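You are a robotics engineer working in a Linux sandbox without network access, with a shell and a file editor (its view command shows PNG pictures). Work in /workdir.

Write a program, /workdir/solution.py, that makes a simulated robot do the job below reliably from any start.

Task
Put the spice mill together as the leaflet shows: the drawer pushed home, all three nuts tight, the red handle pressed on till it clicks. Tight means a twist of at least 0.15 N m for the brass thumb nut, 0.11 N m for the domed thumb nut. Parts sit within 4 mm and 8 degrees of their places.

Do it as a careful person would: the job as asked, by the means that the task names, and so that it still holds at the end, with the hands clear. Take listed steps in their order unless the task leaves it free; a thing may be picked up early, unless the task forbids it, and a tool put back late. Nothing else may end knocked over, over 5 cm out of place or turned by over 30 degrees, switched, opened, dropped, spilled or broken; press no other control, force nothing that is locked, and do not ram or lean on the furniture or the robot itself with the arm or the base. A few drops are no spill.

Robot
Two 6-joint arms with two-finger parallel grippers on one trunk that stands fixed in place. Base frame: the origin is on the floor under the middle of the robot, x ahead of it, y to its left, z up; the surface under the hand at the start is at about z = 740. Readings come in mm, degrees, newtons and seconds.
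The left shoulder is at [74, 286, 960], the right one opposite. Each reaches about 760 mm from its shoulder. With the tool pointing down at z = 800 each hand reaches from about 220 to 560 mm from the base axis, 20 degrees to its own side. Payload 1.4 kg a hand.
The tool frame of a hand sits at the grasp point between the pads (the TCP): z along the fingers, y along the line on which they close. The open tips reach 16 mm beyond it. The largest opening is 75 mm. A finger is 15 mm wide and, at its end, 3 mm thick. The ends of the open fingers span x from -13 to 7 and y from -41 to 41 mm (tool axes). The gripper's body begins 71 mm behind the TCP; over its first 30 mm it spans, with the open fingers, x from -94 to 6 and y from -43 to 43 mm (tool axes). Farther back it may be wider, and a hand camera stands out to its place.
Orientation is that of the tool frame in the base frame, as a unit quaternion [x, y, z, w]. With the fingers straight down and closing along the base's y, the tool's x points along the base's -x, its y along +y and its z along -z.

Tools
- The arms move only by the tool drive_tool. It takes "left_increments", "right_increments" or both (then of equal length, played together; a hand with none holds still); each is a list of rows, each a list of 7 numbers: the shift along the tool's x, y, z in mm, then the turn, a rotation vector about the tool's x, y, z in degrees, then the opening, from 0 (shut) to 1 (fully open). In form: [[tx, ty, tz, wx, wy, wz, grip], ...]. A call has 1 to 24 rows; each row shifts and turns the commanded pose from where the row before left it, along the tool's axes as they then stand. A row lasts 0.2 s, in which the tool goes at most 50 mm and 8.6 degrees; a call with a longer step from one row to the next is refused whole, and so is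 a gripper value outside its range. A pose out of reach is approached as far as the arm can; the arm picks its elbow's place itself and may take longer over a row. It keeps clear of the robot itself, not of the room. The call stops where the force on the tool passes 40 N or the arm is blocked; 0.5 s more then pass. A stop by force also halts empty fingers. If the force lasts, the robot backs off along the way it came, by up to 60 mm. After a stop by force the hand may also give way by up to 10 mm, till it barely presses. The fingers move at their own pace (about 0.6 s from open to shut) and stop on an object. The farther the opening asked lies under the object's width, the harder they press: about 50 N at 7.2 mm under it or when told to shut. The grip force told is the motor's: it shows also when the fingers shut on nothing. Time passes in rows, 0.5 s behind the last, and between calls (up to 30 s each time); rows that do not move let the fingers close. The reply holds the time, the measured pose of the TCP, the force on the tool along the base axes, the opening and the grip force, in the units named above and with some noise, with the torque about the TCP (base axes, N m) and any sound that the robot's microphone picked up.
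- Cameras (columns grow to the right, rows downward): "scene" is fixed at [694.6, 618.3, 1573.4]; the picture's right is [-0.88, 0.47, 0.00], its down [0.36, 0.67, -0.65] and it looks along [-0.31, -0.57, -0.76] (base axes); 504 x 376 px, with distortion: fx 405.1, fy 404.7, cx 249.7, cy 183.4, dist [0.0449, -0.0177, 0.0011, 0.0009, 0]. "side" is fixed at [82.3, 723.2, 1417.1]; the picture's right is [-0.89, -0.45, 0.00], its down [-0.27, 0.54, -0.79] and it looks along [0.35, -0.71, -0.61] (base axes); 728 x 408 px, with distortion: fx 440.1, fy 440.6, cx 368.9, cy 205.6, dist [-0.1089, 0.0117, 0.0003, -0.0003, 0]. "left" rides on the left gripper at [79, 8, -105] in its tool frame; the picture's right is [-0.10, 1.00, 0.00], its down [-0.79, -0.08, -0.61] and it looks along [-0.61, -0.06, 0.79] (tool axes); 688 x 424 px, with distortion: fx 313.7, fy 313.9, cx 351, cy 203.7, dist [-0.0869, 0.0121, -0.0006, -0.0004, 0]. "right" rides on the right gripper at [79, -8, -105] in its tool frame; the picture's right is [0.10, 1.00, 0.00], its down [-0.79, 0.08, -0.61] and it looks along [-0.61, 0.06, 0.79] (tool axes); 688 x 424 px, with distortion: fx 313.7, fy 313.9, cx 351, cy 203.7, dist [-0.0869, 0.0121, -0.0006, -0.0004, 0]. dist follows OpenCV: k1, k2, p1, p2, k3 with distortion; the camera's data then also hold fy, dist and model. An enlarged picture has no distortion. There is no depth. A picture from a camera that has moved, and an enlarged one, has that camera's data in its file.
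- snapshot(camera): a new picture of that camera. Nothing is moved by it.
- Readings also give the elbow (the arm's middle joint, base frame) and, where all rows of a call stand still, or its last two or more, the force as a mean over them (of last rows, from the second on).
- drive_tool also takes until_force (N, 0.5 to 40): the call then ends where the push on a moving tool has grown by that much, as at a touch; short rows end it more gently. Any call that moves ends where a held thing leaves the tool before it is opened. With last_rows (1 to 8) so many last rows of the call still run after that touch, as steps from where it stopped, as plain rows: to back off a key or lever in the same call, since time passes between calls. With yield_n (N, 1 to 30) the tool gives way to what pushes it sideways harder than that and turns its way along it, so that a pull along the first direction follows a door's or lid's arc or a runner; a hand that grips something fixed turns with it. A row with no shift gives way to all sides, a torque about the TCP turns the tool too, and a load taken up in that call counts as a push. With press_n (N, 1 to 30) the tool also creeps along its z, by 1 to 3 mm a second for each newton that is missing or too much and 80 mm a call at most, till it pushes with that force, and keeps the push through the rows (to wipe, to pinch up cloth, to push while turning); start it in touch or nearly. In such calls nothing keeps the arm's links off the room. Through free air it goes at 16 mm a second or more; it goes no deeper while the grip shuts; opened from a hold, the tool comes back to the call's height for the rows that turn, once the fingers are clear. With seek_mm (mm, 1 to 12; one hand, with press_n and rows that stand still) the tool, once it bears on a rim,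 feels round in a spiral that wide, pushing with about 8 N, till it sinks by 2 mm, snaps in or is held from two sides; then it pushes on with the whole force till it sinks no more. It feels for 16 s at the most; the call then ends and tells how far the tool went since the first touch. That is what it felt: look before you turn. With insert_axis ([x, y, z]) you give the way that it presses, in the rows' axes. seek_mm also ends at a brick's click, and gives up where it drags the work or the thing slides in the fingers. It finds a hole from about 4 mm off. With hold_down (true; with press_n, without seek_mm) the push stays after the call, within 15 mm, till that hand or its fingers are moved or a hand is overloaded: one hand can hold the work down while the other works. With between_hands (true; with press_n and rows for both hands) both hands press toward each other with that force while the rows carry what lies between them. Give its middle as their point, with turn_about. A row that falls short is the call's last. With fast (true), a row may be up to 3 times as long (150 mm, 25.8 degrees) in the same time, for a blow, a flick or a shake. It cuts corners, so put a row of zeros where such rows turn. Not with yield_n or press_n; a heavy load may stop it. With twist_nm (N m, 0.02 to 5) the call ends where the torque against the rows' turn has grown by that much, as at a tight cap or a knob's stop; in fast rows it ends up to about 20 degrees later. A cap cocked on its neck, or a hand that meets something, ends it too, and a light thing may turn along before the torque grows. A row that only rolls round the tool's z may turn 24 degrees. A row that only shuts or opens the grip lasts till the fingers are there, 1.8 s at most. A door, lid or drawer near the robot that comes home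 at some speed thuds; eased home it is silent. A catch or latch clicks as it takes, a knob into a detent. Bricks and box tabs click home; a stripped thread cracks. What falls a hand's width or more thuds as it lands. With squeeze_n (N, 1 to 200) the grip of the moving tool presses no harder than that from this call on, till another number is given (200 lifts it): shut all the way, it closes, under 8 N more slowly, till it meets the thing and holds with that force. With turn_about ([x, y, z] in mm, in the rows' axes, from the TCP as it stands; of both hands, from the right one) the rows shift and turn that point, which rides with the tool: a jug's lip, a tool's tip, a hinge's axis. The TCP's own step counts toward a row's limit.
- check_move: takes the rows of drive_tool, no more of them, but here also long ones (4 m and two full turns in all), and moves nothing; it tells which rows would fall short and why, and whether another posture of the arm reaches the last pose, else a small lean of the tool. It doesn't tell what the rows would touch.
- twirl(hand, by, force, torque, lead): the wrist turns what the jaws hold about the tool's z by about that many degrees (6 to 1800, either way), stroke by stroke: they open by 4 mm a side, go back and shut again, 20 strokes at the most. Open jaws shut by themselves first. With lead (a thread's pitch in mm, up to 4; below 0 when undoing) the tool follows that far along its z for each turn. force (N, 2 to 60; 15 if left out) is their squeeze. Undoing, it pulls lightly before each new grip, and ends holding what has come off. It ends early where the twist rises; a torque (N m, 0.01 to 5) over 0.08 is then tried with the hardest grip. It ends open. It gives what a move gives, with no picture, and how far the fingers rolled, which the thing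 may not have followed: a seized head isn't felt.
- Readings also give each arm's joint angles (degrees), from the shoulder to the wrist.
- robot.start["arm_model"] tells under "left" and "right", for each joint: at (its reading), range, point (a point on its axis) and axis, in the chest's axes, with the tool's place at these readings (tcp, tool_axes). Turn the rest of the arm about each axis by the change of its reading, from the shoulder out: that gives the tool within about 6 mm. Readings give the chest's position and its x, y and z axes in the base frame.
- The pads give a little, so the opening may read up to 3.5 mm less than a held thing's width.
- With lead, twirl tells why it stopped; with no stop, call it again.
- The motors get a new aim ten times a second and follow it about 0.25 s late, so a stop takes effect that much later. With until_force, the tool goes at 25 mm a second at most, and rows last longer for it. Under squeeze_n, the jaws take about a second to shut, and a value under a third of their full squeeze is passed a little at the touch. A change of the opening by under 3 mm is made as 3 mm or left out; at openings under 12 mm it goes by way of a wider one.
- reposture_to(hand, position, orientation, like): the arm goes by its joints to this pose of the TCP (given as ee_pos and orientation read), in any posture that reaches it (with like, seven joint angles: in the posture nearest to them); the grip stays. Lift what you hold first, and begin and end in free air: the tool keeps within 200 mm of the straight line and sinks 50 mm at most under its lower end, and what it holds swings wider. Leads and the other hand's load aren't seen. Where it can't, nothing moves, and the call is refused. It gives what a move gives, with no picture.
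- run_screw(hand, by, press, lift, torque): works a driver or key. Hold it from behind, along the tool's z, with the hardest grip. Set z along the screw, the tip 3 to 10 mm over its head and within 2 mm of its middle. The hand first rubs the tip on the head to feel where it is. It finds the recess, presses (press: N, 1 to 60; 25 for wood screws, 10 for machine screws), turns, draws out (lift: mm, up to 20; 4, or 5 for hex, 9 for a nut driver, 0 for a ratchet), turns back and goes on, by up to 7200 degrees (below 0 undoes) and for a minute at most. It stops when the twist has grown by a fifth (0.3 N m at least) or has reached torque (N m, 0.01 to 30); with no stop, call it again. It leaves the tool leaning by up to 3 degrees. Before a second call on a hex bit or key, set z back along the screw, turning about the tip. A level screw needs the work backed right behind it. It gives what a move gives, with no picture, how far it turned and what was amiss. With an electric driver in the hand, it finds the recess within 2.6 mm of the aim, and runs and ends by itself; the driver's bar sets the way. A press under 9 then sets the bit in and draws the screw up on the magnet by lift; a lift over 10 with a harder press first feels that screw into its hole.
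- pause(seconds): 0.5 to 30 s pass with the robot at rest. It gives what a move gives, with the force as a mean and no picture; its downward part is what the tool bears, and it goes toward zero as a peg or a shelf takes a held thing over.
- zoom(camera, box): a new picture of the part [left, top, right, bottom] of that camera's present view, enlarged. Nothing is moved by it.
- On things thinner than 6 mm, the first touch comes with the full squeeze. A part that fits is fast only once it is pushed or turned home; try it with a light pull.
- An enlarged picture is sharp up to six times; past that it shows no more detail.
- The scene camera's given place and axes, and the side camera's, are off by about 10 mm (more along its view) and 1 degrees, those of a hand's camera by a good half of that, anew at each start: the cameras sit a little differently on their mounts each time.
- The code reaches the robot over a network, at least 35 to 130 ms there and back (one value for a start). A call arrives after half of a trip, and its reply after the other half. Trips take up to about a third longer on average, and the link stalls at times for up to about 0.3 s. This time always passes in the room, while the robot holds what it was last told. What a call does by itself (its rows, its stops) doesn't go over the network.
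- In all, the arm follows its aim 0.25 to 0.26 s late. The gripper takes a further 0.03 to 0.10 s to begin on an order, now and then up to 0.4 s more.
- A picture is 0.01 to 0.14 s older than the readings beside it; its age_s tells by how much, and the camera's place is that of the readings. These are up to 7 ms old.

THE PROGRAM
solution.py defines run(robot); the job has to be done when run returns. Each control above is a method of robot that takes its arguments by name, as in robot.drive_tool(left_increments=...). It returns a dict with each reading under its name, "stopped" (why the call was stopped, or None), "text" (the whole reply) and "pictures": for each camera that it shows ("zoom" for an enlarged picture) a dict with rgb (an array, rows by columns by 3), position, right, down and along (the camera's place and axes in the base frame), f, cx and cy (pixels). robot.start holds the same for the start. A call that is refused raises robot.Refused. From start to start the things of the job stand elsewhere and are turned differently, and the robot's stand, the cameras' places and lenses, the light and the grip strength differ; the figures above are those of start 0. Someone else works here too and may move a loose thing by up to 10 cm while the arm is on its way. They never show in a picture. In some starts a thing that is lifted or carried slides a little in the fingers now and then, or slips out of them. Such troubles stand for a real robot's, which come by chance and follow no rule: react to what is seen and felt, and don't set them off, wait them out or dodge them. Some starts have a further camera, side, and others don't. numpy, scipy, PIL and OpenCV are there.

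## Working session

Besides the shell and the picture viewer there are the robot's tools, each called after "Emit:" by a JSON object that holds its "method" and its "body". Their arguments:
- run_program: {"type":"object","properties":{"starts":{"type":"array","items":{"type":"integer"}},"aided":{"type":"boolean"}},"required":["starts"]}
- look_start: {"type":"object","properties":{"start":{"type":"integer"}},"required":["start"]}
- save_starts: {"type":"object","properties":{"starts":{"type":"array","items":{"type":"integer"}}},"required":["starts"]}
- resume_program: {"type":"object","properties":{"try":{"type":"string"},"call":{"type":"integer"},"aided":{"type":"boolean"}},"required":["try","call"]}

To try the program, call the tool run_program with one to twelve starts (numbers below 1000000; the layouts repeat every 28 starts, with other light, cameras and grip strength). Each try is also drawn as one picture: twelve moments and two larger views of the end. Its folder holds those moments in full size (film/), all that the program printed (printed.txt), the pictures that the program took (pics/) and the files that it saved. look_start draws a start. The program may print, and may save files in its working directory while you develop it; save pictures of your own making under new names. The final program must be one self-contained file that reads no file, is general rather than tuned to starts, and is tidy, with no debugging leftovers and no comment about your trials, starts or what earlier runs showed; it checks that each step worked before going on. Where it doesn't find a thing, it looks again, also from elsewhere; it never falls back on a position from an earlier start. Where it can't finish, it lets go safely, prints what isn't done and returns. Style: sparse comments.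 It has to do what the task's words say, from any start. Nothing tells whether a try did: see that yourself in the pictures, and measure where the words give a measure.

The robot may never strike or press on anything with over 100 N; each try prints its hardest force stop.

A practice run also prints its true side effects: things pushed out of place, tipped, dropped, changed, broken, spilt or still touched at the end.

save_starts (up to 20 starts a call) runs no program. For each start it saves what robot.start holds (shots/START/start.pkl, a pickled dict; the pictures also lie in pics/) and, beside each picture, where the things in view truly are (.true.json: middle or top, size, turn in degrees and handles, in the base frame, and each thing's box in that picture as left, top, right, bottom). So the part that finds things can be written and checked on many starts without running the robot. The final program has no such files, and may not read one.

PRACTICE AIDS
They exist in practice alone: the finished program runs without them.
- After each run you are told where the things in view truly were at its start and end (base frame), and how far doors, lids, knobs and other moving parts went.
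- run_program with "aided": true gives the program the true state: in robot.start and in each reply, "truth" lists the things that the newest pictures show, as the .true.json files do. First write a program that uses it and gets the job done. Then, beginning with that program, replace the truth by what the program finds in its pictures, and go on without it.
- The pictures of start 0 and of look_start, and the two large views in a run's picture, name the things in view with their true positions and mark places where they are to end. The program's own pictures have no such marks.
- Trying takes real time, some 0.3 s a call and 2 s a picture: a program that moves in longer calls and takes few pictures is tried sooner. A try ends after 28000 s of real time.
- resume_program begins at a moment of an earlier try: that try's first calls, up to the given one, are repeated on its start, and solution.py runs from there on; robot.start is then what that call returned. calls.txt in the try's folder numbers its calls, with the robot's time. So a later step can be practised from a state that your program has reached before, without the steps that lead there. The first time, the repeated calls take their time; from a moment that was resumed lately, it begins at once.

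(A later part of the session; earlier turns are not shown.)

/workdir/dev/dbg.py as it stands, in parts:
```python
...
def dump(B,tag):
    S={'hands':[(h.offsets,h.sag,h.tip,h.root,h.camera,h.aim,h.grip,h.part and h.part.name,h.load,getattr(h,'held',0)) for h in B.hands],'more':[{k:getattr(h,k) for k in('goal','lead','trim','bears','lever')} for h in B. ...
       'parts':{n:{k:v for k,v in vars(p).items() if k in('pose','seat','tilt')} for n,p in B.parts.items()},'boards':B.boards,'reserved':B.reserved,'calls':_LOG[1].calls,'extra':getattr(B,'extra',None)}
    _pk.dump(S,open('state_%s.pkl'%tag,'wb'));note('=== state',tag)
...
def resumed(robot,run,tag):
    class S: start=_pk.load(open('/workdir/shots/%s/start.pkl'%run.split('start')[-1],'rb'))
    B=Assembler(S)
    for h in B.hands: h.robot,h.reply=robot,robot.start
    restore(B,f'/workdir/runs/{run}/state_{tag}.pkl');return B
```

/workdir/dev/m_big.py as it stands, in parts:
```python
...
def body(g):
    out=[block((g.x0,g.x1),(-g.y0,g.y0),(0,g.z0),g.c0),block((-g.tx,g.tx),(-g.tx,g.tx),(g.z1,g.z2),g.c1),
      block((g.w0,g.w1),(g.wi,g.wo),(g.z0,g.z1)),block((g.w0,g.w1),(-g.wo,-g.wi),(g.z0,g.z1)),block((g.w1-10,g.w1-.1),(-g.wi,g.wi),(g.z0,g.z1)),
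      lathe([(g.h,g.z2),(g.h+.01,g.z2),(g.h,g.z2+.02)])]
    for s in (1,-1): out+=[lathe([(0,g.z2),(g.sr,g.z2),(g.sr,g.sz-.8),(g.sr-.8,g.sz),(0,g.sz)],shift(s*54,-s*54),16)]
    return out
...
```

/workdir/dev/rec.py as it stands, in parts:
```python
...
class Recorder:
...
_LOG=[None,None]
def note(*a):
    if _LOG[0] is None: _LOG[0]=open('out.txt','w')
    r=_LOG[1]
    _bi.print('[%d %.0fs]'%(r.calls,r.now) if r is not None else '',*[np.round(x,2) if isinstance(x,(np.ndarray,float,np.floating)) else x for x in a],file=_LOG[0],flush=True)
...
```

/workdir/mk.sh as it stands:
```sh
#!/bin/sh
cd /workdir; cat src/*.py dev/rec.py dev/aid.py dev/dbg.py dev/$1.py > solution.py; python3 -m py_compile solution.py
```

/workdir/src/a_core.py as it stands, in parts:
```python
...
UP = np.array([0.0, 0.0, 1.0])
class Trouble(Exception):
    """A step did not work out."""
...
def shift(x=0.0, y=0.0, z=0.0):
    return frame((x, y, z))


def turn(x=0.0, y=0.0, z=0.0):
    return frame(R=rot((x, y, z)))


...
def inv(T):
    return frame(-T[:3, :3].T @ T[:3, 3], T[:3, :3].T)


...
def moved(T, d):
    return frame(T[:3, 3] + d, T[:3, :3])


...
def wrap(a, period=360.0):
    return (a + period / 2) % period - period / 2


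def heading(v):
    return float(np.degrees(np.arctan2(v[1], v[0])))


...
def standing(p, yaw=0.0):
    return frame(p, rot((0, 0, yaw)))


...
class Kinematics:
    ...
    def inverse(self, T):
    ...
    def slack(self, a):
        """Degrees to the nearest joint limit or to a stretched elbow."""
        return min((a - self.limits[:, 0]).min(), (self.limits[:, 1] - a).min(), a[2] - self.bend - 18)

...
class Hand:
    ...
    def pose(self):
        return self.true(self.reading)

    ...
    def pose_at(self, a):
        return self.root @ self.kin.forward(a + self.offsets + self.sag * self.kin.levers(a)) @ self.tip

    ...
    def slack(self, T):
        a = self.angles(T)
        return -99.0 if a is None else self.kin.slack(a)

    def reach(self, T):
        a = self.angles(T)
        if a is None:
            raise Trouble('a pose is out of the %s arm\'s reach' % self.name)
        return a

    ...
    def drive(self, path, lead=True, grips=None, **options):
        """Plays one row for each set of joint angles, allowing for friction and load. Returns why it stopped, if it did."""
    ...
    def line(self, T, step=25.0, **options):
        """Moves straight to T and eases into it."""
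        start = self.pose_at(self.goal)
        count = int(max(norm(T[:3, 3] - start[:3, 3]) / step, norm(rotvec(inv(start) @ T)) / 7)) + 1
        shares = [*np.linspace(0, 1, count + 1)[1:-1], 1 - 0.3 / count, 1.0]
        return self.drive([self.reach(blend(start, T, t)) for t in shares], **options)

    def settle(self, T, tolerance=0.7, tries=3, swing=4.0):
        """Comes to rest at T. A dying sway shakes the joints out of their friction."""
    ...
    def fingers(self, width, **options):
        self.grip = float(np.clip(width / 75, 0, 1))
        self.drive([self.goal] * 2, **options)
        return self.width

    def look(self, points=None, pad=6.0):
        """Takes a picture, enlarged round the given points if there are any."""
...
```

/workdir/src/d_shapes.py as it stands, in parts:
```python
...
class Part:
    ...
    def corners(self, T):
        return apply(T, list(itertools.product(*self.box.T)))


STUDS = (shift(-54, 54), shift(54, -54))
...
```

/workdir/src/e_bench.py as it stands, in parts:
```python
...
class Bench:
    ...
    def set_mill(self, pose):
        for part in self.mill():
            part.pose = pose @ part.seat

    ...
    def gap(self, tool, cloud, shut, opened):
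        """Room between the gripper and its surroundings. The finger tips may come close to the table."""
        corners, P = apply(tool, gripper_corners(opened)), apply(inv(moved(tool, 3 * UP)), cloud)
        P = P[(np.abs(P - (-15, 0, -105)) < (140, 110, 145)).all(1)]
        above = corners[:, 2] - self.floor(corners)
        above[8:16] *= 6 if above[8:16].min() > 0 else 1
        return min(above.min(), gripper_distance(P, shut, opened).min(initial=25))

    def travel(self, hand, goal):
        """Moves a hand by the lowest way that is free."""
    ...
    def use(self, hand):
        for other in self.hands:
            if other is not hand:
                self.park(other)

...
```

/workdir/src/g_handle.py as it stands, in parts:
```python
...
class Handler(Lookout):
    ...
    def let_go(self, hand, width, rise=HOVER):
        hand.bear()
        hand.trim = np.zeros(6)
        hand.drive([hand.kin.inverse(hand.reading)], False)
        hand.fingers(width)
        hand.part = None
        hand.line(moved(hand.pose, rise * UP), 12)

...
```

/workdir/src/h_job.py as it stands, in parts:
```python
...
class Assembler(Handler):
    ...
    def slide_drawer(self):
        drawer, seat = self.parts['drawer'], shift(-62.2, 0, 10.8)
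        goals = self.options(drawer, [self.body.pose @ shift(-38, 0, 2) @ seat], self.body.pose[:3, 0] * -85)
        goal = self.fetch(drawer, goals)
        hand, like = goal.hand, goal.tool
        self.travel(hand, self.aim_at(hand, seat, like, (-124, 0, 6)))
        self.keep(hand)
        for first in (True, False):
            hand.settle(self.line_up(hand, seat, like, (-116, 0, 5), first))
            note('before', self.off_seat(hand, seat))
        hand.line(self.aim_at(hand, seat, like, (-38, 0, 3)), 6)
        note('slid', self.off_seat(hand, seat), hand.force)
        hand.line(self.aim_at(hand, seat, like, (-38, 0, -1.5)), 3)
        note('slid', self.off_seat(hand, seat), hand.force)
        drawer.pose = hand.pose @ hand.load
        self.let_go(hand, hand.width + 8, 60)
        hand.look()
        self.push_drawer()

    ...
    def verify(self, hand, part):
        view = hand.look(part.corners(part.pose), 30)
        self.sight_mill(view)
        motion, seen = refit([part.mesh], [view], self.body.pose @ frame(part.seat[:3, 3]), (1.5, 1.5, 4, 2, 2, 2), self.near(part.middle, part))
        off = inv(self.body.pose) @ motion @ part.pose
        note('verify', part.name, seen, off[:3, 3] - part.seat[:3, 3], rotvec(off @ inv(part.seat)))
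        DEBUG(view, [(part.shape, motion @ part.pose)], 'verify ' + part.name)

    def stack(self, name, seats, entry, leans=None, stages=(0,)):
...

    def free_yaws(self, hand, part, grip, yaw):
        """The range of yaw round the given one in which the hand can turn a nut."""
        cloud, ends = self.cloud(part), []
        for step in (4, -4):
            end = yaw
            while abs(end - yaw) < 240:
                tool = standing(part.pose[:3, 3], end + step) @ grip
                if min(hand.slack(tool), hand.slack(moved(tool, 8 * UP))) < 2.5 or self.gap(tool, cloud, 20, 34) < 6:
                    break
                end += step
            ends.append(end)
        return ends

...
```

Emit:
{"method": "resume_program", "body": {"try": "013_start1", "call": 262, "aided": true}}

```text
start 1: the program ran to its end; ended at 731 s after 70 calls; force stops 0; side effects: none; picture: runs/016_start1/film.png
truly, at the start (base frame, mm): wooden mill body middle [573.0, -106.0, 790.0], turned -94.0 degrees; mill drawer middle [420.0, -442.0, 771.0], turned -24.0 degrees; ring burr middle [512.0, 47.0, 764.0], turned -117.0 degrees; burr spindle middle [642.0, 88.0, 814.0], turned -89.0 degrees; iron hopper middle [554.0, 312.0, 775.0], turned 74.0 degrees; washer middle [431.0, 170.0, 759.0], turned -89.0 degrees; washer middle [430.0, 230.0, 759.0], turned -89.0 degrees; white spacer middle [629.0, -307.0, 756.0], turned -85.0 degrees; brass setting wheel middle [440.0, -185.0, 744.0], turned -118.0 degrees; iron crank middle [564.0, -357.0, 771.0], turned -90.0 degrees; brass thumb nut middle [596.0, 108.0, 760.0], turned -84.0 degrees; brass thumb nut middle [473.0, 128.0, 760.0], turned 96.0 degrees; domed thumb nut middle [376.0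, -210.0, 751.0], turned 1.0 degrees; red crank handle middle [408.0, -327.0, 763.0], turned 44.0 degrees; green parts board middle [539.0, -405.0, 749.0], turned -90.0 degrees; cream parts board middle [541.0, 191.0, 760.0], turned -89.0 degrees
truly, at the end (base frame, mm): wooden mill body middle [429.0, -161.0, 790.0], turned -90.0 degrees; mill drawer middle [402.0, -162.0, 773.0], turned -90.0 degrees; ring burr middle [429.0, -161.0, 814.0], turned -134.0 degrees; burr spindle middle [429.0, -162.0, 854.0], turned -120.0 degrees; iron hopper middle [429.0, -162.0, 841.0], turned -45.0 degrees; washer middle [374.0, -106.0, 821.0], turned -91.0 degrees; washer middle [483.0, -214.0, 822.0], turned -90.0 degrees; white spacer middle [629.0, -307.0, 756.0], turned -85.0 degrees; brass setting wheel middle [375.0, 22.0, 744.0], turned -88.0 degrees; iron crank middle [564.0, -357.0, 771.0], turned -90.0 degrees; brass thumb nut middle [374.0, -107.0, 833.0], turned -26.0 degrees; brass thumb nut middle [473.0, 128.0, 760.0], turned 96.0 degrees; domed thumb nut middle [479.0, -332.0, 761.0], turned -28.0 degrees; red crank handle middle [408.0, -327.0, 763.0], turned 45.0 degrees; green parts board middle [539.0, -405.0, 749.0], turned -90.0 degrees; cream parts board middle [540.0, 191.0, 760.0], turned -89.0 degrees
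```

```bash
cd /workdir; cut -c1-220 runs/016_start1/out.txt
```

```text
[262 0s] yaws 150.01 22.01
[264 530s] mill 0.56 [ 2.1  -2.52  0.45] [0.1  0.36 0.  ]
[264 530s] verify first brass nut 0.85 [-0.47  0.09  6.54] [-0.14 -0.63 -0.22]
[264 530s] [([431.0, -159.0, 790.0], -92.0), ([564.0, -357.0, 771.0], -90.0), ([378.0, -103.0, 839.0], -16.0)]
[266 538s] stroke 0 127.74 None [ 2.27  2.14 21.52] [-0.02, 0.01, 0.04] [3.8 1.6 0.3] 21.3
[269 549s] stroke 1 255.48 None [-2.51 -0.08 22.62] [0.01, -0.04, 0.01] [-0.9 -0.5  0.9] 21.6
[272 560s] stroke 2 383.1 None [-1.35  0.15 22.17] [0.02, -0.05, -0.01] [-0.7  0.4  1.2] 21.9
[274 563s] mill 0.58 [-0.72 -0.56  0.04] [-0.02  0.03  0.27]
[274 563s] verify first brass nut 0.85 [-0.39  0.15  5.47] [-0.11 -0.54 -0.18]
[274 563s] [([431.0, -159.0, 790.0], -91.0), ([564.0, -357.0, 771.0], -90.0), ([377.0, -104.0, 838.0], -36.0)]
[276 571s] stroke 3 510.95 None [-1.27  0.45 22.69] [-0.04, 0.01, 0.01] [3.1 2.2 1.5] 21.6
[279 582s] stroke 4 639.05 None [-0.76  0.48 22.2 ] [-0.05, 0.08, 0.07] [-0.5 -0.8  0.3] 21.3
[282 593s] stroke 5 766.78 None [-0.79  1.21 22.03] [0.09, 0.04, -0.04] [-1.7 -0.3  2. ] 21.6
[284 596s] mill 0.59 [0.25 0.03 0.4 ] [ 0.03 -0.03  0.41]
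[284 596s] verify first brass nut 0.82 [-0.65  0.43  3.72] [-0.19 -0.66 -0.2 ]
[284 596s] [([431.0, -160.0, 790.0], -91.0), ([564.0, -357.0, 771.0], -90.0), ([377.0, -105.0, 837.0], -58.0)]
[286 604s] stroke 6 894.29 None [-2.01  1.3  21.47] [0.13, -0.07, 0.06] [-1.7 -1.8  0.4] 21.9
[289 614s] stroke 7 1022.29 None [-1.45  0.1  22.15] [-0.02, -0.1, 0.07] [0.8 1.3 1.2] 21.6
[292 625s] stroke 8 1150.28 None [-1.39 -0.09 21.82] [0.08, -0.16, 0.05] [-2.4 -2.4  0.4] 21.6
[294 628s] mill 0.61 [-0.39 -0.93  0.18] [0.02 0.09 0.19]
[294 628s] verify first brass nut 0.82 [-0.61  0.26  2.73] [-0.16 -0.74 -0.03]
[294 628s] [([430.0, -160.0, 790.0], -91.0), ([564.0, -357.0, 771.0], -90.0), ([376.0, -105.0, 836.0], -82.0)]
[296 636s] stroke 9 1278.13 None [-1.57  1.14 21.87] [0.02, -0.09, 0.02] [0.  0.6 0. ] 21.6
[299 647s] stroke 10 1406.12 None [-0.89  0.88 22.55] [0.05, -0.08, 0.04] [-0.6 -1.  -1.6] 21.9
[302 658s] stroke 11 1534.0 None [-1.67  0.46 22.08] [-0.05, -0.09, 0.0] [-0.2  2.2  2.3] 21.6
[304 661s] mill 0.62 [-0.24 -0.63  0.02] [-0.06 -0.03  0.38]
[304 661s] verify first brass nut 0.8 [-0.7   0.49  1.43] [ 0.23 -0.85  0.04]
[304 661s] [([430.0, -160.0, 790.0], -90.0), ([564.0, -357.0, 771.0], -90.0), ([375.0, -106.0, 835.0], -105.0)]
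[306 669s] stroke 12 1661.85 None [-1.55  0.86 22.44] [-0.06, -0.16, 0.03] [-2.5 -0.3  0.1] 21.3
[309 680s] stroke 13 1789.84 None [-1.63  0.84 21.35] [-0.13, -0.18, 0.04] [-1.8 -0.2  0. ] 21.3
[312 691s] stroke 14 1917.83 None [-2.39  0.08 22.44] [-0.11, 0.07, 0.01] [2.9 2.3 0. ] 21.9
[314 695s] mill 0.65 [-0.39  0.09 -0.25] [-0.04 -0.07  0.23]
[314 695s] verify first brass nut 0.79 [-0.63  0.4   0.75] [ 0.08 -0.39  0.27]
[314 695s] [([430.0, -161.0, 790.0], -90.0), ([564.0, -357.0, 771.0], -90.0), ([375.0, -107.0, 834.0], -123.0)]
[316 702s] stroke 15 2046.05 None [-1.38  0.24 22.02] [-0.21, -0.12, 0.04] [0.1 0.6 0.9] 21.6
[319 713s] stroke 16 2173.45 None [-1.3   0.31 22.32] [-0.12, 0.12, 0.13] [3.5 1.9 1.1] 21.3
[322 719s] >> drive_tool stopped in row 3 (right hand): the torque grew by the amount asked; the commanded pose is now the measured one
[322 719s] stroke 17 2179.99 stopped in row 3 (right hand): the torque grew by the amount asked; the commanded pose is now the measured one [-1.25  2.06 22.4 ] [0.25, -0.01, -0.05] [ 0.2 -0.4  0.7] 21.3
[322 719s] === state stopped
[323 720s] more 1 -0.36 [-0.15, 0.06, -0.02] [ 1.1  0.7 -0.1]
[324 722s] more 2 -0.83 [-0.07, 0.04, 0.03] [-0.3  0.   0.7]
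[325 723s] more 3 -1.56 [-0.19, 0.09, 0.1] [ 0.2  1.2 -1. ]
[326 724s] more 4 -2.62 [0.22, -0.13, 0.13] [-0.6 -0.2  0.1]
[327 726s] more 5 -3.59 [-0.09, 0.02, 0.08] [ 0.4 -0.6  0.3]
[328 727s] more 6 -4.54 [0.02, 0.04, 0.08] [-0.3 -0.4  0.1]
[332 731s] mill 0.74 [-0.47  0.3   0.44] [0.12 0.09 0.38]
[332 731s] verify first brass nut 0.87 [-0.63  0.25 -0.27] [-0.14 -0.65 -0.1 ]
[332 731s] === state tight
```

```bash
cd /workdir; cat > dev/r2.py <<'E'
def run(robot):
    robot=_LOG[1]=Recorder(robot)
    B=resumed(robot,'016_start1','stopped');hand=B.hands[1];part=B.parts['first brass nut']
    try:
        grip = next(grip for grip in part.grips if grip.lean == 0)
        at = lambda yaw: hand.reach(standing(part.pose[:3, 3], yaw) @ grip.pose)
        y0=heading(-hand.pose[:3,0]);note('y0',y0)
        def go(y,n=3):
            s=heading(-hand.pose_at(hand.goal)[:3,0])
            st=hand.drive([at(v) for v in np.linspace(s,y,int(abs(y-s)/6)+2)[1:]]+[at(y)]*n)
            note('at',y,'lag',heading(-hand.pose[:3,0])-y,'joints',hand.kin.inverse(hand.reading)-hand.kin.inverse(hand.aim),hand.reply['right_ft_torque'],hand.force,st)
        def regrip(y):
            hand.drive([hand.kin.inverse(hand.reading)]*2,False);hand.fingers(34);hand.drive([at(v) for v in np.linspace(heading(-hand.pose[:3,0]),y,20)]);hand.settle(hand.pose_at(at(y)));
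            hand.look(part.corners(part.pose),30)
            note([t for t in robot.truth if 'nut' in t['name'] and t['centre'][2] > 800 or 'body' in t['name']])
            hand.fingers(0)
        regrip(40)
        for y in range(45,150,10): go(y)
        for y in range(140,25,-6): go(y)
        regrip(145)
        for y in range(140,25,-6): go(y)
        regrip(145)
    except Exception:
        import traceback;note(traceback.format_exc())
E
./mk.sh r2
```

```text
(no output)
```

Emit:
{"method": "resume_program", "body": {"try": "016_start1", "call": 322, "aided": true}}

```text
start 1: the program ran to its end; ended at 838 s after 73 calls; force stops 0; side effects: mill nut1 is still touched; picture: runs/017_start1/film.png
truly, at the start (base frame, mm): wooden mill body middle [573.0, -106.0, 790.0], turned -94.0 degrees; mill drawer middle [420.0, -442.0, 771.0], turned -24.0 degrees; ring burr middle [512.0, 47.0, 764.0], turned -117.0 degrees; burr spindle middle [642.0, 88.0, 814.0], turned -89.0 degrees; iron hopper middle [554.0, 312.0, 775.0], turned 74.0 degrees; washer middle [431.0, 170.0, 759.0], turned -89.0 degrees; washer middle [430.0, 230.0, 759.0], turned -89.0 degrees; white spacer middle [629.0, -307.0, 756.0], turned -85.0 degrees; brass setting wheel middle [440.0, -185.0, 744.0], turned -118.0 degrees; iron crank middle [564.0, -357.0, 771.0], turned -90.0 degrees; brass thumb nut middle [596.0, 108.0, 760.0], turned -84.0 degrees; brass thumb nut middle [473.0, 128.0, 760.0], turned 96.0 degrees; domed thumb nut middle [376.0, -210.0, 751.0], turned 1.0 degrees; red crank handle middle [408.0, -327.0, 763.0], turned 44.0 degrees; green parts board middle [539.0, -405.0, 749.0], turned -90.0 degrees; cream parts board middle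 [541.0, 191.0, 760.0], turned -89.0 degrees
truly, at the end (base frame, mm): wooden mill body middle [418.0, -169.0, 790.0], turned -103.0 degrees; mill drawer middle [391.0, -164.0, 773.0], turned -103.0 degrees; ring burr middle [417.0, -169.0, 814.0], turned -148.0 degrees; burr spindle middle [417.0, -169.0, 854.0], turned -134.0 degrees; iron hopper middle [418.0, -170.0, 841.0], turned -59.0 degrees; washer middle [377.0, -103.0, 821.0], turned -105.0 degrees; washer middle [458.0, -234.0, 822.0], turned -104.0 degrees; white spacer middle [629.0, -307.0, 756.0], turned -85.0 degrees; brass setting wheel middle [375.0, 22.0, 744.0], turned -88.0 degrees; iron crank middle [564.0, -358.0, 771.0], turned -90.0 degrees; brass thumb nut middle [377.0, -104.0, 833.0], turned -70.0 degrees; brass thumb nut middle [473.0, 128.0, 760.0], turned 96.0 degrees; domed thumb nut middle [479.0, -332.0, 761.0], turned -27.0 degrees; red crank handle middle [409.0, -328.0, 763.0], turned 44.0 degrees; cream parts board middle [540.0, 191.0, 760.0], turned -89.0 degrees; green parts board middle [539.0, -405.0, 749.0], turned -90.0 degrees
```

```bash
cd /workdir; cut -c1-700 runs/017_start1/out.txt | grep -v '>>' | awk 'length<200{print;next}{print substr($0,1,700)}' | sed 's/joints//' | cut -c1-600
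```

```text
[322 0s] y0 143.47
[329 734s] [{'name': 'wooden mill body', 'centre': [429.0, -161.0, 790.0], 'size': [144.0, 142.0, 100.0], 'yaw': -90.0, 'tilt': 0, 'foot_top_z': [740.0, 840.0]}, {'name': 'brass thumb nut', 'centre': [374.0, -107.0, 833.0], 'size': [23.0, 23.0, 20.0], 'yaw': -23.0, 'tilt': 0, 'foot_top_z': [823.0, 843.0]}]
[331 736s] at 45 lag -1.07  [ 0.07  0.4   0.08 -0.07 -0.3   0.83] [-0.04, -0.08, -0.05] [-0.9  0.6 -1.4] None
[332 738s] at 55 lag -0.65  [ 0.12  0.56 -0.09  0.09 -0.1   0.45] [-0.15, -0.07, -0.03] [ 0.2 -0.1  0.7] None
[333 740s] at 65 lag -0.5  [ 0.02  0.14  0.49 -0.48 -0.22  0.21] [-0.12, -0.29, 0.0] [-1.3  0.9  0.1] None
[334 742s] at 75 lag -0.27  [ 0.1   0.2   0.33 -0.36 -0.17  0.05] [-0.09, -0.3, -0.04] [-0.7  0.1 -0.4] None
[335 743s] at 85 lag -0.29  [ 0.1   0.21  0.27 -0.43 -0.25  0.07] [0.04, 0.0, 0.03] [ 0.3  1.  -0.1] None
[336 745s] at 95 lag -0.3  [ 0.05  0.15  0.35 -0.59 -0.26  0.03] [-0.07, 0.03, -0.04] [1.2 1.5 0.6] None
[337 746s] at 105 lag -0.0  [ 0.03  0.24  0.16 -0.41 -0.34 -0.3 ] [0.05, 0.03, -0.03] [0.2 1.2 0.3] None
[338 748s] at 115 lag -0.11  [ 0.05  0.41 -0.09 -0.26 -0.41 -0.17] [0.11, -0.18, 0.02] [ 0.4 -0.3  0.4] None
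[339 750s] at 125 lag 0.25  [ 0.03  0.24  0.08 -0.45 -0.5  -0.56] [-0.1, 0.32, 0.03] [ 2.5  0.7 -0.5] None
[340 751s] at 135 lag 0.29  [ 0.09  0.29  0.07 -0.52 -0.27 -0.63] [-0.11, 0.12, 0.01] [ 2.   0.8 -0.7] None
[341 753s] at 145 lag 0.16  [ 0.21  0.33  0.01 -0.48 -0.26 -0.61] [-0.05, 0.0, 0.03] [-0.3  1.1  0.6] None
[342 754s] at 140 lag 0.63  [ 0.22 -0.24  0.62 -0.92 -0.13 -1.04] [-0.15, 0.1, 0.01] [0.7 0.3 0.1] None
[343 756s] at 134 lag 0.21  [ 0.26 -0.13  0.45 -0.76 -0.07 -0.58] [0.03, -0.06, -0.01] [0.2 0.4 0.6] None
[344 757s] at 128 lag 0.14  [ 0.14 -0.17  0.49 -0.7  -0.19 -0.64] [0.06, -0.05, 0.04] [-0.6 -0.2  0.1] None
[345 759s] at 122 lag 0.33  [ 0.19 -0.26  0.61 -0.74 -0.23 -0.85] [-0.08, 0.28, 0.03] [ 1.4 -0.2  0.6] None
[346 760s] at 116 lag -0.02  [ 0.3  -0.21  0.61 -0.76 -0.11 -0.61] [-0.04, 0.18, 0.01] [0.7 0.4 1.1] None
[347 762s] at 110 lag -0.04  [ 0.22 -0.21  0.57 -0.65 -0.12 -0.7 ] [0.07, -0.14, 0.03] [ 0.1  0.9 -0.6] None
[348 763s] at 104 lag 0.43  [ 0.35 -0.28  0.75 -0.74 -0.03 -1.03] [-0.03, 0.16, 0.05] [ 0.7  0.2 -1. ] None
[349 765s] at 98 lag 0.12  [ 0.34 -0.24  0.7  -0.71  0.06 -0.74] [0.0, 0.23, 0.07] [ 0.2  0.5 -0.3] None
[350 766s] at 92 lag 0.26  [ 0.38 -0.3   0.81 -0.72  0.03 -0.83] [-0.01, -0.12, 0.03] [-0.6 -0.7  0.1] None
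[351 768s] at 86 lag 0.1  [ 0.36 -0.18  0.67 -0.57  0.12 -0.68] [0.0, -0.28, 0.03] [-2.  -1.4 -0.1] None
[352 769s] at 80 lag 0.1  [ 0.39 -0.11  0.58 -0.43  0.19 -0.65] [-0.04, -0.06, 0.04] [-0.9 -0.3  0.1] None
[353 770s] at 74 lag 0.16  [ 0.38 -0.32  0.87 -0.73  0.11 -0.72] [-0.01, -0.03, 0.05] [-1.2 -0.2  0.7] None
[354 772s] at 68 lag 0.04  [ 0.44  0.15  0.18 -0.06  0.28 -0.54] [-0.03, 0.05, 0.02] [-0.5  1.2  0.6] None
[355 773s] at 62 lag 0.28  [ 0.37 -0.05  0.51 -0.32  0.07 -0.85] [-0.08, -0.27, 0.07] [-1.6  0.2 -0.7] None
[356 775s] at 56 lag 0.56  [ 0.47 -0.18  0.72 -0.52  0.23 -1.03] [-0.25, -0.24, 0.05] [-2.8  0.4  0.4] None
[357 776s] at 50 lag 0.66  [ 0.52 -0.03  0.53 -0.17  0.22 -1.08] [0.01, -0.04, 0.04] [-0.6 -0.6  0.2] None
[358 778s] at 44 lag 0.91  [ 0.53 -0.26  0.85 -0.53  0.14 -1.32] [0.05, 0.1, 0.07] [-0.1 -0.8  0.1] None
[359 779s] at 38 lag 1.27  [ 0.55 -0.12  0.65 -0.29  0.1  -1.65] [-0.02, -0.09, 0.14] [-0.7  0.5  0.2] None
[360 781s] at 32 lag 1.76  [ 0.64 -0.29  0.89 -0.62  0.15 -2.05] [0.07, 0.08, 0.14] [ 1.  -0.7  0.4] None
[361 782s] at 26 lag 1.99  [ 0.72 -0.03  0.47 -0.25  0.21 -2.21] [0.05, 0.03, 0.22] [0.8 0.4 0.5] None
[368 797s] [{'name': 'wooden mill body', 'centre': [430.0, -161.0, 790.0], 'size': [144.0, 142.0, 100.0], 'yaw': -90.0, 'tilt': 0, 'foot_top_z': [740.0, 840.0]}, {'name': 'brass thumb nut', 'centre': [374.0, -107.0, 833.0], 'size': [23.0, 23.0, 20.0], 'yaw': -39.0, 'tilt': 0, 'foot_top_z': [823.0, 843.0]}]
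[370 800s] at 140 lag 1.72  [ 0.21 -0.49  0.76 -0.23  0.08 -1.93] [0.02, -0.01, 0.2] [-0.4 -1.1  0. ] None
[371 801s] at 134 lag 2.53  [ 0.17 -0.43  0.58 -0.08  0.04 -2.79] [-0.05, 0.1, 0.28] [-0.2 -1.   0.2] None
[372 803s] at 128 lag 2.25  [ 0.18 -0.37  0.48  0.03 -0.08 -2.48] [0.1, -0.1, 0.29] [-0.5 -0.6  0.2] None
[373 804s] at 122 lag 1.46  [ 0.24 -0.29  0.43 -0.08 -0.23 -1.71] [-0.08, 0.05, 0.12] [ 0.3  0.6 -0.9] None
[374 806s] at 116 lag 1.57  [ 0.5  -0.43  0.67 -0.24 -0.16 -1.78] [-0.13, 0.06, 0.14] [-0.7  0.3 -0.4] None
[375 807s] at 110 lag 2.62  [ 0.47 -0.4   0.54  0.03 -0.52 -2.89] [0.0, 0.11, 0.32] [-0.6 -0.3 -0.1] None
[376 809s] at 104 lag 2.81  [ 0.67 -0.48  0.69 -0.31 -0.26 -2.87] [-0.09, 0.18, 0.34] [-0.1  0.1 -0.5] None
[377 810s] at 98 lag 3.3  [ 0.71 -0.6   0.84 -0.55 -0.24 -3.32] [0.03, 0.4, 0.29] [1.6 0.2 0.5] None
[378 812s] at 92 lag 3.02  [ 0.69 -0.56  0.79 -0.62 -0.28 -3.05] [-0.05, 0.12, 0.29] [-0.5  0.7  0. ] None
[379 813s] at 86 lag 3.5  [ 0.82 -0.32  0.49 -0.36 -0.06 -3.41] [-0.07, 0.37, 0.41] [1.1 0.7 1.2] None
[380 814s] at 80 lag 3.09  [ 0.63 -0.51  0.74 -0.61 -0.24 -3.18] [-0.02, 0.27, 0.34] [1.  0.1 0.3] None
[381 816s] at 74 lag 1.78  [ 0.5  -0.5   0.71 -0.6  -0.25 -2.01] [-0.03, 0.15, 0.17] [-0.5 -0.9 -0.5] None
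[382 817s] at 68 lag 1.34  [ 0.57 -0.35  0.48 -0.55 -0.16 -1.48] [-0.01, 0.22, 0.13] [0.2 0.5 0.3] None
[383 819s] at 62 lag 2.25  [ 0.66 -0.36  0.48 -0.56 -0.24 -2.3 ] [0.0, -0.03, 0.28] [-0.1  0.2  0.1] None
[384 820s] at 56 lag 3.54  [ 0.77 -0.44  0.62 -0.65 -0.34 -3.48] [0.01, 0.05, 0.45] [0.2 0.4 0.6] None
[385 822s] at 50 lag 3.32  [ 0.82 -0.44  0.63 -0.69 -0.27 -3.21] [0.02, 0.01, 0.32] [-0.2 -0.2  0.4] None
[386 823s] at 44 lag 2.19  [ 0.7  -0.55  0.86 -0.75 -0.19 -2.2 ] [-0.13, -0.16, 0.22] [-0.6  0.4 -0.5] None
[387 825s] at 38 lag 1.42  [ 0.68 -0.17  0.26 -0.25 -0.17 -1.44] [0.04, -0.01, 0.1] [-0.9  0.2 -0.2] None
[388 826s] at 32 lag 1.9  [ 0.71 -0.13  0.16 -0.38 -0.23 -1.89] [-0.05, -0.12, 0.21] [-1.3  0.9  0.1] None
[389 828s] at 26 lag 3.44  [ 0.89 -0.16  0.14 -0.49 -0.19 -3.25] [-0.22, -0.08, 0.42] [0.7 1.3 0.8] None
[394 837s] [{'name': 'wooden mill body', 'centre': [418.0, -169.0, 790.0], 'size': [144.0, 142.0, 100.0], 'yaw': -104.0, 'tilt': 0, 'foot_top_z': [740.0, 840.0]}, {'name': 'brass thumb nut', 'centre': [378.0, -103.0, 833.0], 'size': [23.0, 23.0, 20.0], 'yaw': -70.0, 'tilt': 0, 'foot_top_z': [823.0, 843.0]}]
```

```bash
cd /workdir; grep '>>' runs/017_start1/out.txt | cut -c1-200 | head; cat runs/013_start1/out.txt | cut -c1-200 | head -70; tail -22 runs/013_start1/solution.py; grep -n "def run" -A14 runs/012_start1/solution.py | tail -16
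```

```text
[166 0s] route first washer left 18 1.54 1.53 True [ 369.59 -108.31  825.56] 1.0
[168 340s] inspect first washer 0.66 [-0.5   0.23  0.24] [ 0.16 -0.04  0.  ]
[171 345s] pick first washer left 18 off [0.48 0.22 0.28] [1.41 0.34 1.17] width 19.7 [-0.1  0.6  0.3]
[174 349s] load first washer 0.85 [-0.49  0.06 -0.6 ] [-0.71 -0.59  0.2 ]
[174 349s] mill 0.58 [-2.02 -1.17 -0.04] [0.03 0.14 0.07]
[179 359s] load first washer 0.82 [-0.    0.03 -0.13] [-0.46  0.05  0.16]
[179 359s] mill 0.54 [-0.09  1.13  0.54] [-0.08  0.09  0.05]
[179 359s] above [ 1.12 -1.39 24.4 ] trim [ 0.03  0.65 -0.74  0.29 -0.18  0.18] give [ 0.    0.02  0.01  0.01 -0.    0.  ]
[183 367s] load first washer 0.85 [ 0.08  0.02 -0.09] [-0.3  -0.31  0.08]
[183 367s] mill 0.56 [-0.49 -0.18  0.42] [-0.08 -0.    0.04]
[183 367s] above [ 0.92  0.02 23.5 ] trim [ 0.05  0.6  -0.77  0.23 -0.1   0.05] give [ 0.    0.02  0.01  0.01 -0.    0.  ]
[185 370s] load first washer 0.85 [ 0.03  0.01 -0.05] [-0.21  0.    0.05]
[185 370s] mill 0.57 [ 0.43  0.71 -0.11] [-0.07  0.02  0.06]
[185 370s] above [-0.37 -0.54 24.18] trim [ 0.06  0.57 -0.65  0.13 -0.08  0.12] give [ 0.    0.02  0.01  0.01 -0.    0.  ]
[186 372s] sink 13.9 [ 0.47  0.12 12.54] [ 0.2 -0.3  0.5]
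[187 374s] sink 5 [ 0.28 -0.05  4.64] [ 0.9 -0.6  2.4]
[191 377s] mill 0.53 [1.56 0.2  0.12] [ 0.03 -0.03  0.07]
[191 377s] verify first washer 0.88 [-0.28  0.19 -0.77] [-0.01 -0.34  0.02]
[191 377s] route second washer right 42 3.24 2.78 True [ 470.16 -222.02  825.44] 1.0
[195 391s] inspect second washer 0.74 [-1.24 -0.81 -0.79] [-0.27  0.17 -0.  ]
[200 401s] pick second washer right 42 off [-0.31 -0.25 -0.64] [-0.22 -0.25 -0.53] width 19.7 [ 0.5 -0.6  0.9]
[203 408s] load second washer 0.83 [-0.41 -0.06  0.03] [ 0.11  0.13 -0.08]
[203 408s] mill 0.59 [-2.26 -2.31 -0.98] [-0.03 -0.05  0.82]
[208 417s] load second washer 0.85 [-0.07  0.05  0.01] [ 0.08 -0.07 -0.09]
[208 417s] mill 0.53 [ 0.7  -0.81  0.45] [-0.19 -0.01  0.04]
[208 417s] above [-0.57  0.64 23.33] trim [ 0.06  0.09 -0.03  0.09  0.23  0.1 ] give [0.   0.02 0.02 0.04 0.02 0.  ]
[212 426s] load second washer 0.87 [-0.03 -0.    0.04] [ 0.03 -0.01 -0.02]
[212 426s] mill 0.51 [-0.38  0.52 -0.05] [-0.    0.08 -0.1 ]
[212 426s] above [ 0.16 -0.13 24.96] trim [ 0.08 -0.16  0.24 -0.11  0.34  0.05] give [0.   0.02 0.02 0.04 0.02 0.  ]
[213 428s] sink 13.9 [ 0.1   0.49 18.52] [-1.7 -2.1  6.3]
[214 433s] wiggle 2.5 [-1.47 -2.23 14.17] [-0.8  0.2  0.4]
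[215 435s] sink 5 [ 0.19 -0.5   4.19] [-0.7  0.1  2.9]
[219 438s] mill 0.57 [ 0.55 -0.62 -0.11] [-0.08 -0.07 -0.43]
[219 438s] verify second washer 0.86 [-0.28  0.22  0.74] [ 0.08 -0.38  0.08]
[219 438s] === state washers
[219 438s] route first brass nut left 26 1.05 0.89 False [460.03 -13.75 740.  ] 1.0
[222 451s] inspect first brass nut 0.72 [-0.61 -0.48 -0.18] [ 0.13 -0.02  0.  ]
[227 461s] pick first brass nut left 26 off [-1.76 -0.57 -1.03] [-1.44  0.02 -0.72] width 21.9 [ 0.7 -0.2 -0.2]
[230 464s] load first brass nut 0.76 [ 0.11  0.14 -0.42] [-0.16 -0.09  0.12]
[232 468s] put down first brass nut left 26 [-0.01 -1.3  -0.19] [-1.5  1.3  2.4]
[235 472s] route first brass nut right 0 0.93 0.7 True [ 367.19 -110.69  823.48] 1.0
[238 481s] inspect first brass nut 0.86 [1.76 1.31 0.06] [-0.05 -0.03  0.  ]
[243 491s] pick first brass nut right 0 off [0.14 0.91 0.05] [ 0.04 -0.21 -0.01] width 21.9 [-0.1  1.   0.5]
[246 496s] load first brass nut 0.83 [ 0.98 -0.12  0.14] [ 0.02 -0.22 -0.  ]
[246 496s] mill 0.61 [0.44 1.72 0.13] [ 0.33  0.05 -0.37]
[251 506s] load first brass nut 0.81 [ 0.04  0.03 -0.13] [-0.05  0.23  0.01]
[251 506s] mill 0.54 [-0.47 -0.37  0.43] [ 0.28  0.2  -0.22]
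[251 506s] above [-0.4   2.12 20.04] trim [ 0.06 -0.03  0.19  0.01 -0.04 -0.05] give [ 0.    0.13  0.08 -0.08 -0.02 -0.  ]
[255 514s] load first brass nut 0.82 [ 0.06  0.01 -0.08] [-0.06  0.06 -0.01]
[255 514s] mill 0.53 [-0.47 -0.23  0.13] [ 0.11  0.05 -0.12]
[255 514s] above [ 0.68 -0.24 21.  ] trim [-0.11 -0.16  0.47 -0.31 -0.   -0.24] give [ 0.    0.13  0.08 -0.08 -0.01 -0.  ]
[259 522s] load first brass nut 0.81 [-0.    0.01  0.03] [-0.06  0.13 -0.  ]
[259 522s] mill 0.53 [-0.39  0.54 -0.02] [-0.02  0.01  0.06]
[259 522s] above [ 0.77 -0.27 21.63] trim [ 0.01 -0.02  0.3  -0.29  0.24 -0.07] give [ 0.    0.13  0.08 -0.08 -0.01 -0.  ]
[259 522s] === state nutabove
[260 524s] on [-0.16  0.43 10.87] [ 0.3 -0.1  0.3]
[261 526s] on [-0.39  0.41  3.86] [-0.8  0.5  3.1]
[262 526s] === state nuton
    from_truth(B,shot_truth(s),_pk.load(open('/workdir/dev/gauge.pkl','rb'))[str(s)])
def resumed(robot,run,tag):
    class S: start=_pk.load(open('/workdir/shots/%s/start.pkl'%run.split('start')[-1],'rb'))
    B=Assembler(S)
    for h in B.hands: h.robot,h.reply=robot,robot.start
    restore(B,f'/workdir/runs/{run}/state_{tag}.pkl');return B
def run(robot):
    robot=_LOG[1]=Recorder(robot)
    B=resumed(robot,'012_start1','hopper')
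    try:
        for n,T in zip(('first','second'),STUDS):
            B.stack(n+' washer',[T@shift(z=78.3)],20.9,stages=(5,))
        dump(B,'washers')
        part=B.parts['first brass nut'];seat=STUDS[0]@shift(z=81.3)
        goals=B.options(part,[B.body.pose@seat],32*UP,(0,))
        goal=B.fetch(part,goals);hand=goal.hand
        B.approach(hand,seat,goal.tool,17.9);B.extra=goal.tool;dump(B,'nutabove')
        hand.line(B.aim_at(hand,seat,goal.tool,10*UP),3);note('on',B.off_seat(hand,seat),hand.force)
        hand.line(B.aim_at(hand,seat,goal.tool,3*UP),3);note('on',B.off_seat(hand,seat),hand.force)
        hand.look(part.corners(hand.pose@hand.load),15);dump(B,'nuton')
    except Exception:
        import traceback;note(traceback.format_exc())
1449:def run(robot):
1450-    robot=_LOG[1]=Recorder(robot)
1451-    B=resumed(robot,'010_start1','spindle')
1452-    C=_pk.load(open('/workdir/dev/aims.pkl','rb'))
1453-    for h in B.hands: h.aim=C[h.name]
1454-    try:
1455-        B.stack('hopper',[shift(z=74.8)@turn(z=a) for a in(-45,135)],66.3,stages=(30,17));dump(B,'hopper')
1456-        for n,T in zip(('first','second'),STUDS):
1457-            B.stack(n+' washer',[T@shift(z=78.3)],20.9)
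1458-        dump(B,'washers')
1459-        part=B.parts['first brass nut'];seat=STUDS[0]@shift(z=81.3)
1460-        goals=B.options(part,[B.body.pose@seat],32*UP,(0,))
1461-        goal=B.fetch(part,goals);hand=goal.hand
1462-        B.approach(hand,seat,goal.tool,17.9);B.extra=goal.tool;dump(B,'nutabove')
1463-        hand.line(B.aim_at(hand,seat,goal.tool,10*UP),3);note('on',B.off_seat(hand,seat),hand.force)
```

```bash
cd /workdir; python3 - <<'E'
s=open('src/h_job.py').read()
s=s[:s.index('    def free_yaws')]
s=s.replace("shift(-62.2, 0, 10.8)","shift(-62.2, 0, 12)")
s+='''    def turning_range(self, part, grip):
        """The hand that has most room to turn a nut, and the yaws from and to which it can turn."""
        cloud, best = self.cloud(part), (0, None, 0)
        yaws = range(-180, 400, 4)
        tools = [standing(part.pose[:3, 3], yaw) @ grip.pose for yaw in yaws]
        free = [self.gap(tool, cloud, grip.width - 2, grip.width + 11) > 6 for tool in tools]
        for hand in self.hands:
            span = -4
            for yaw, tool, clear in zip(yaws, tools, free):
                span = span + 4 if clear and min(hand.slack(tool), hand.slack(moved(tool, 15 * UP))) > 3 else -4
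                best = max(best, (span, hand, yaw), key=lambda found: found[0])
        span, hand, high = best
        if span < 30:
            raise Trouble('there is no room to turn the %s' % part.name)
        return hand, high, high - span

    def screw(self, part, seat):
        """Turns a nut down its thread, stroke by stroke, until it is tight."""
        grip = next(grip for grip in part.grips if grip.lean == 0)
        hand, high, low = self.turning_range(part, grip)
        note('yaws', hand.name, high, low)
        tool = lambda yaw: standing(self.body.pose[:3, :] @ seat[:, 3], yaw) @ grip.pose
        arc = lambda a, b, step: [hand.reach(tool(yaw)) for yaw in np.linspace(a, b, int(abs(a - b) / step) + 2)[1:]]
        yaw_now = lambda: low + wrap(heading(-hand.pose[:3, 0]) - low - 150) + 150
        opened = (grip.width + 11) / 75
        self.use(hand)
        hand.grip = opened
        self.travel(hand, moved(tool(high), 30 * UP))
        self.verify(hand, part)
        hand.line(tool(high), 8)
        turned = 0
        for stroke in range(60):
            if stroke % 4 == 3:
                self.verify(hand, part)
                note([(t['centre'], t['yaw']) for t in self.hands[0].robot.truth if 'nut' in t['name'] and t['centre'][2] > 800 or t['name'] in ('iron crank', 'wooden mill body', 'burr spindle')])
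            hand.fingers(0)
            stopped = hand.drive(arc(high, low + 12, 8.2), twist_nm=0.2)
            turned += high - yaw_now()
            note('stroke', stroke, turned, stopped, (inv(self.body.pose) @ hand.pose)[:3, 3] - seat[:3, 3], hand.reply[hand.name + '_ft_torque'], hand.force, hand.width)
            if stopped:
                start, lags = yaw_now(), []
                for more in (4, 8, 12):
                    hand.drive([hand.reach(tool(start - more))] * 3)
                    lags.append(yaw_now() - start + more)
                note('lags', np.array(lags), hand.reply[hand.name + '_ft_torque'])
                if max(lags) > 1.7:
                    break
            back = arc(yaw_now(), high, 19)
            hand.drive([hand.kin.inverse(hand.reading)] * 3 + back + back[-1:] * 2, grips=[opened] * (len(back) + 5), fast=True)
        part.seat = seat
        self.set_mill(self.body.pose)
        self.let_go(hand, opened * 75, 30)
        self.verify(hand, part)
'''
open('src/h_job.py','w').write(s)
E
cat > dev/r2.py <<'E'
def run(robot):
    robot=_LOG[1]=Recorder(robot)
    B=resumed(robot,'016_start1','tight')
    try:
        B.stack('second brass nut',[STUDS[1]@shift(z=89)],11.2);dump(B,'nut2on')
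        B.screw(B.parts['second brass nut'],STUDS[1]@shift(z=82.5));dump(B,'nut2')
        B.stack('spacer',[shift(z=126)],49.6,stages=(25,0));dump(B,'spacer')
        B.stack('wheel',[shift(z=138)],37.6,stages=(15,0));dump(B,'wheel')
        B.stack('crank',[shift(z=147)@turn(z=-90)],28.6,stages=(10,0));dump(B,'crank')
    except Exception:
        import traceback;note(traceback.format_exc())
E
./mk.sh r2
```

```text
(no output)
```

Emit:
{"method": "resume_program", "body": {"try": "016_start1", "call": 332, "aided": true}}

```text
start 1: the program ran to its end; ended at 1042 s after 149 calls; force stops 0; side effects: none; picture: runs/018_start1/film.png
truly, at the start (base frame, mm): wooden mill body middle [573.0, -106.0, 790.0], turned -94.0 degrees; mill drawer middle [420.0, -442.0, 771.0], turned -24.0 degrees; ring burr middle [512.0, 47.0, 764.0], turned -117.0 degrees; burr spindle middle [642.0, 88.0, 814.0], turned -89.0 degrees; iron hopper middle [554.0, 312.0, 775.0], turned 74.0 degrees; washer middle [431.0, 170.0, 759.0], turned -89.0 degrees; washer middle [430.0, 230.0, 759.0], turned -89.0 degrees; white spacer middle [629.0, -307.0, 756.0], turned -85.0 degrees; brass setting wheel middle [440.0, -185.0, 744.0], turned -118.0 degrees; iron crank middle [564.0, -357.0, 771.0], turned -90.0 degrees; brass thumb nut middle [596.0, 108.0, 760.0], turned -84.0 degrees; brass thumb nut middle [473.0, 128.0, 760.0], turned 96.0 degrees; domed thumb nut middle [376.0, -210.0, 751.0], turned 1.0 degrees; red crank handle middle [408.0, -327.0, 763.0], turned 44.0 degrees; green parts board middle [539.0, -405.0, 749.0], turned -90.0 degrees; cream parts board middle [541.0, 191.0, 760.0], turned -89.0 degrees
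truly, at the end (base frame, mm): wooden mill body middle [429.0, -161.0, 790.0], turned -90.0 degrees; mill drawer middle [402.0, -162.0, 773.0], turned -90.0 degrees; ring burr middle [428.0, -161.0, 814.0], turned -134.0 degrees; burr spindle middle [429.0, -162.0, 854.0], turned -121.0 degrees; iron hopper middle [429.0, -162.0, 841.0], turned -45.0 degrees; washer middle [374.0, -106.0, 821.0], turned -91.0 degrees; washer middle [483.0, -215.0, 821.0], turned -90.0 degrees; white spacer middle [428.0, -162.0, 872.0], turned -61.0 degrees; brass setting wheel middle [429.0, -162.0, 883.0], turned -120.0 degrees; iron crank middle [428.0, -205.0, 896.0], turned -91.0 degrees; brass thumb nut middle [374.0, -107.0, 833.0], turned -26.0 degrees; brass thumb nut middle [482.0, -215.0, 833.0], turned 46.0 degrees; domed thumb nut middle [479.0, -332.0, 761.0], turned -28.0 degrees; red crank handle middle [408.0, -327.0, 763.0], turned 44.0 degrees; green parts board middle [539.0, -405.0, 749.0], turned -90.0 degrees; cream parts board middle [540.0, 191.0, 760.0], turned -89.0 degrees
```

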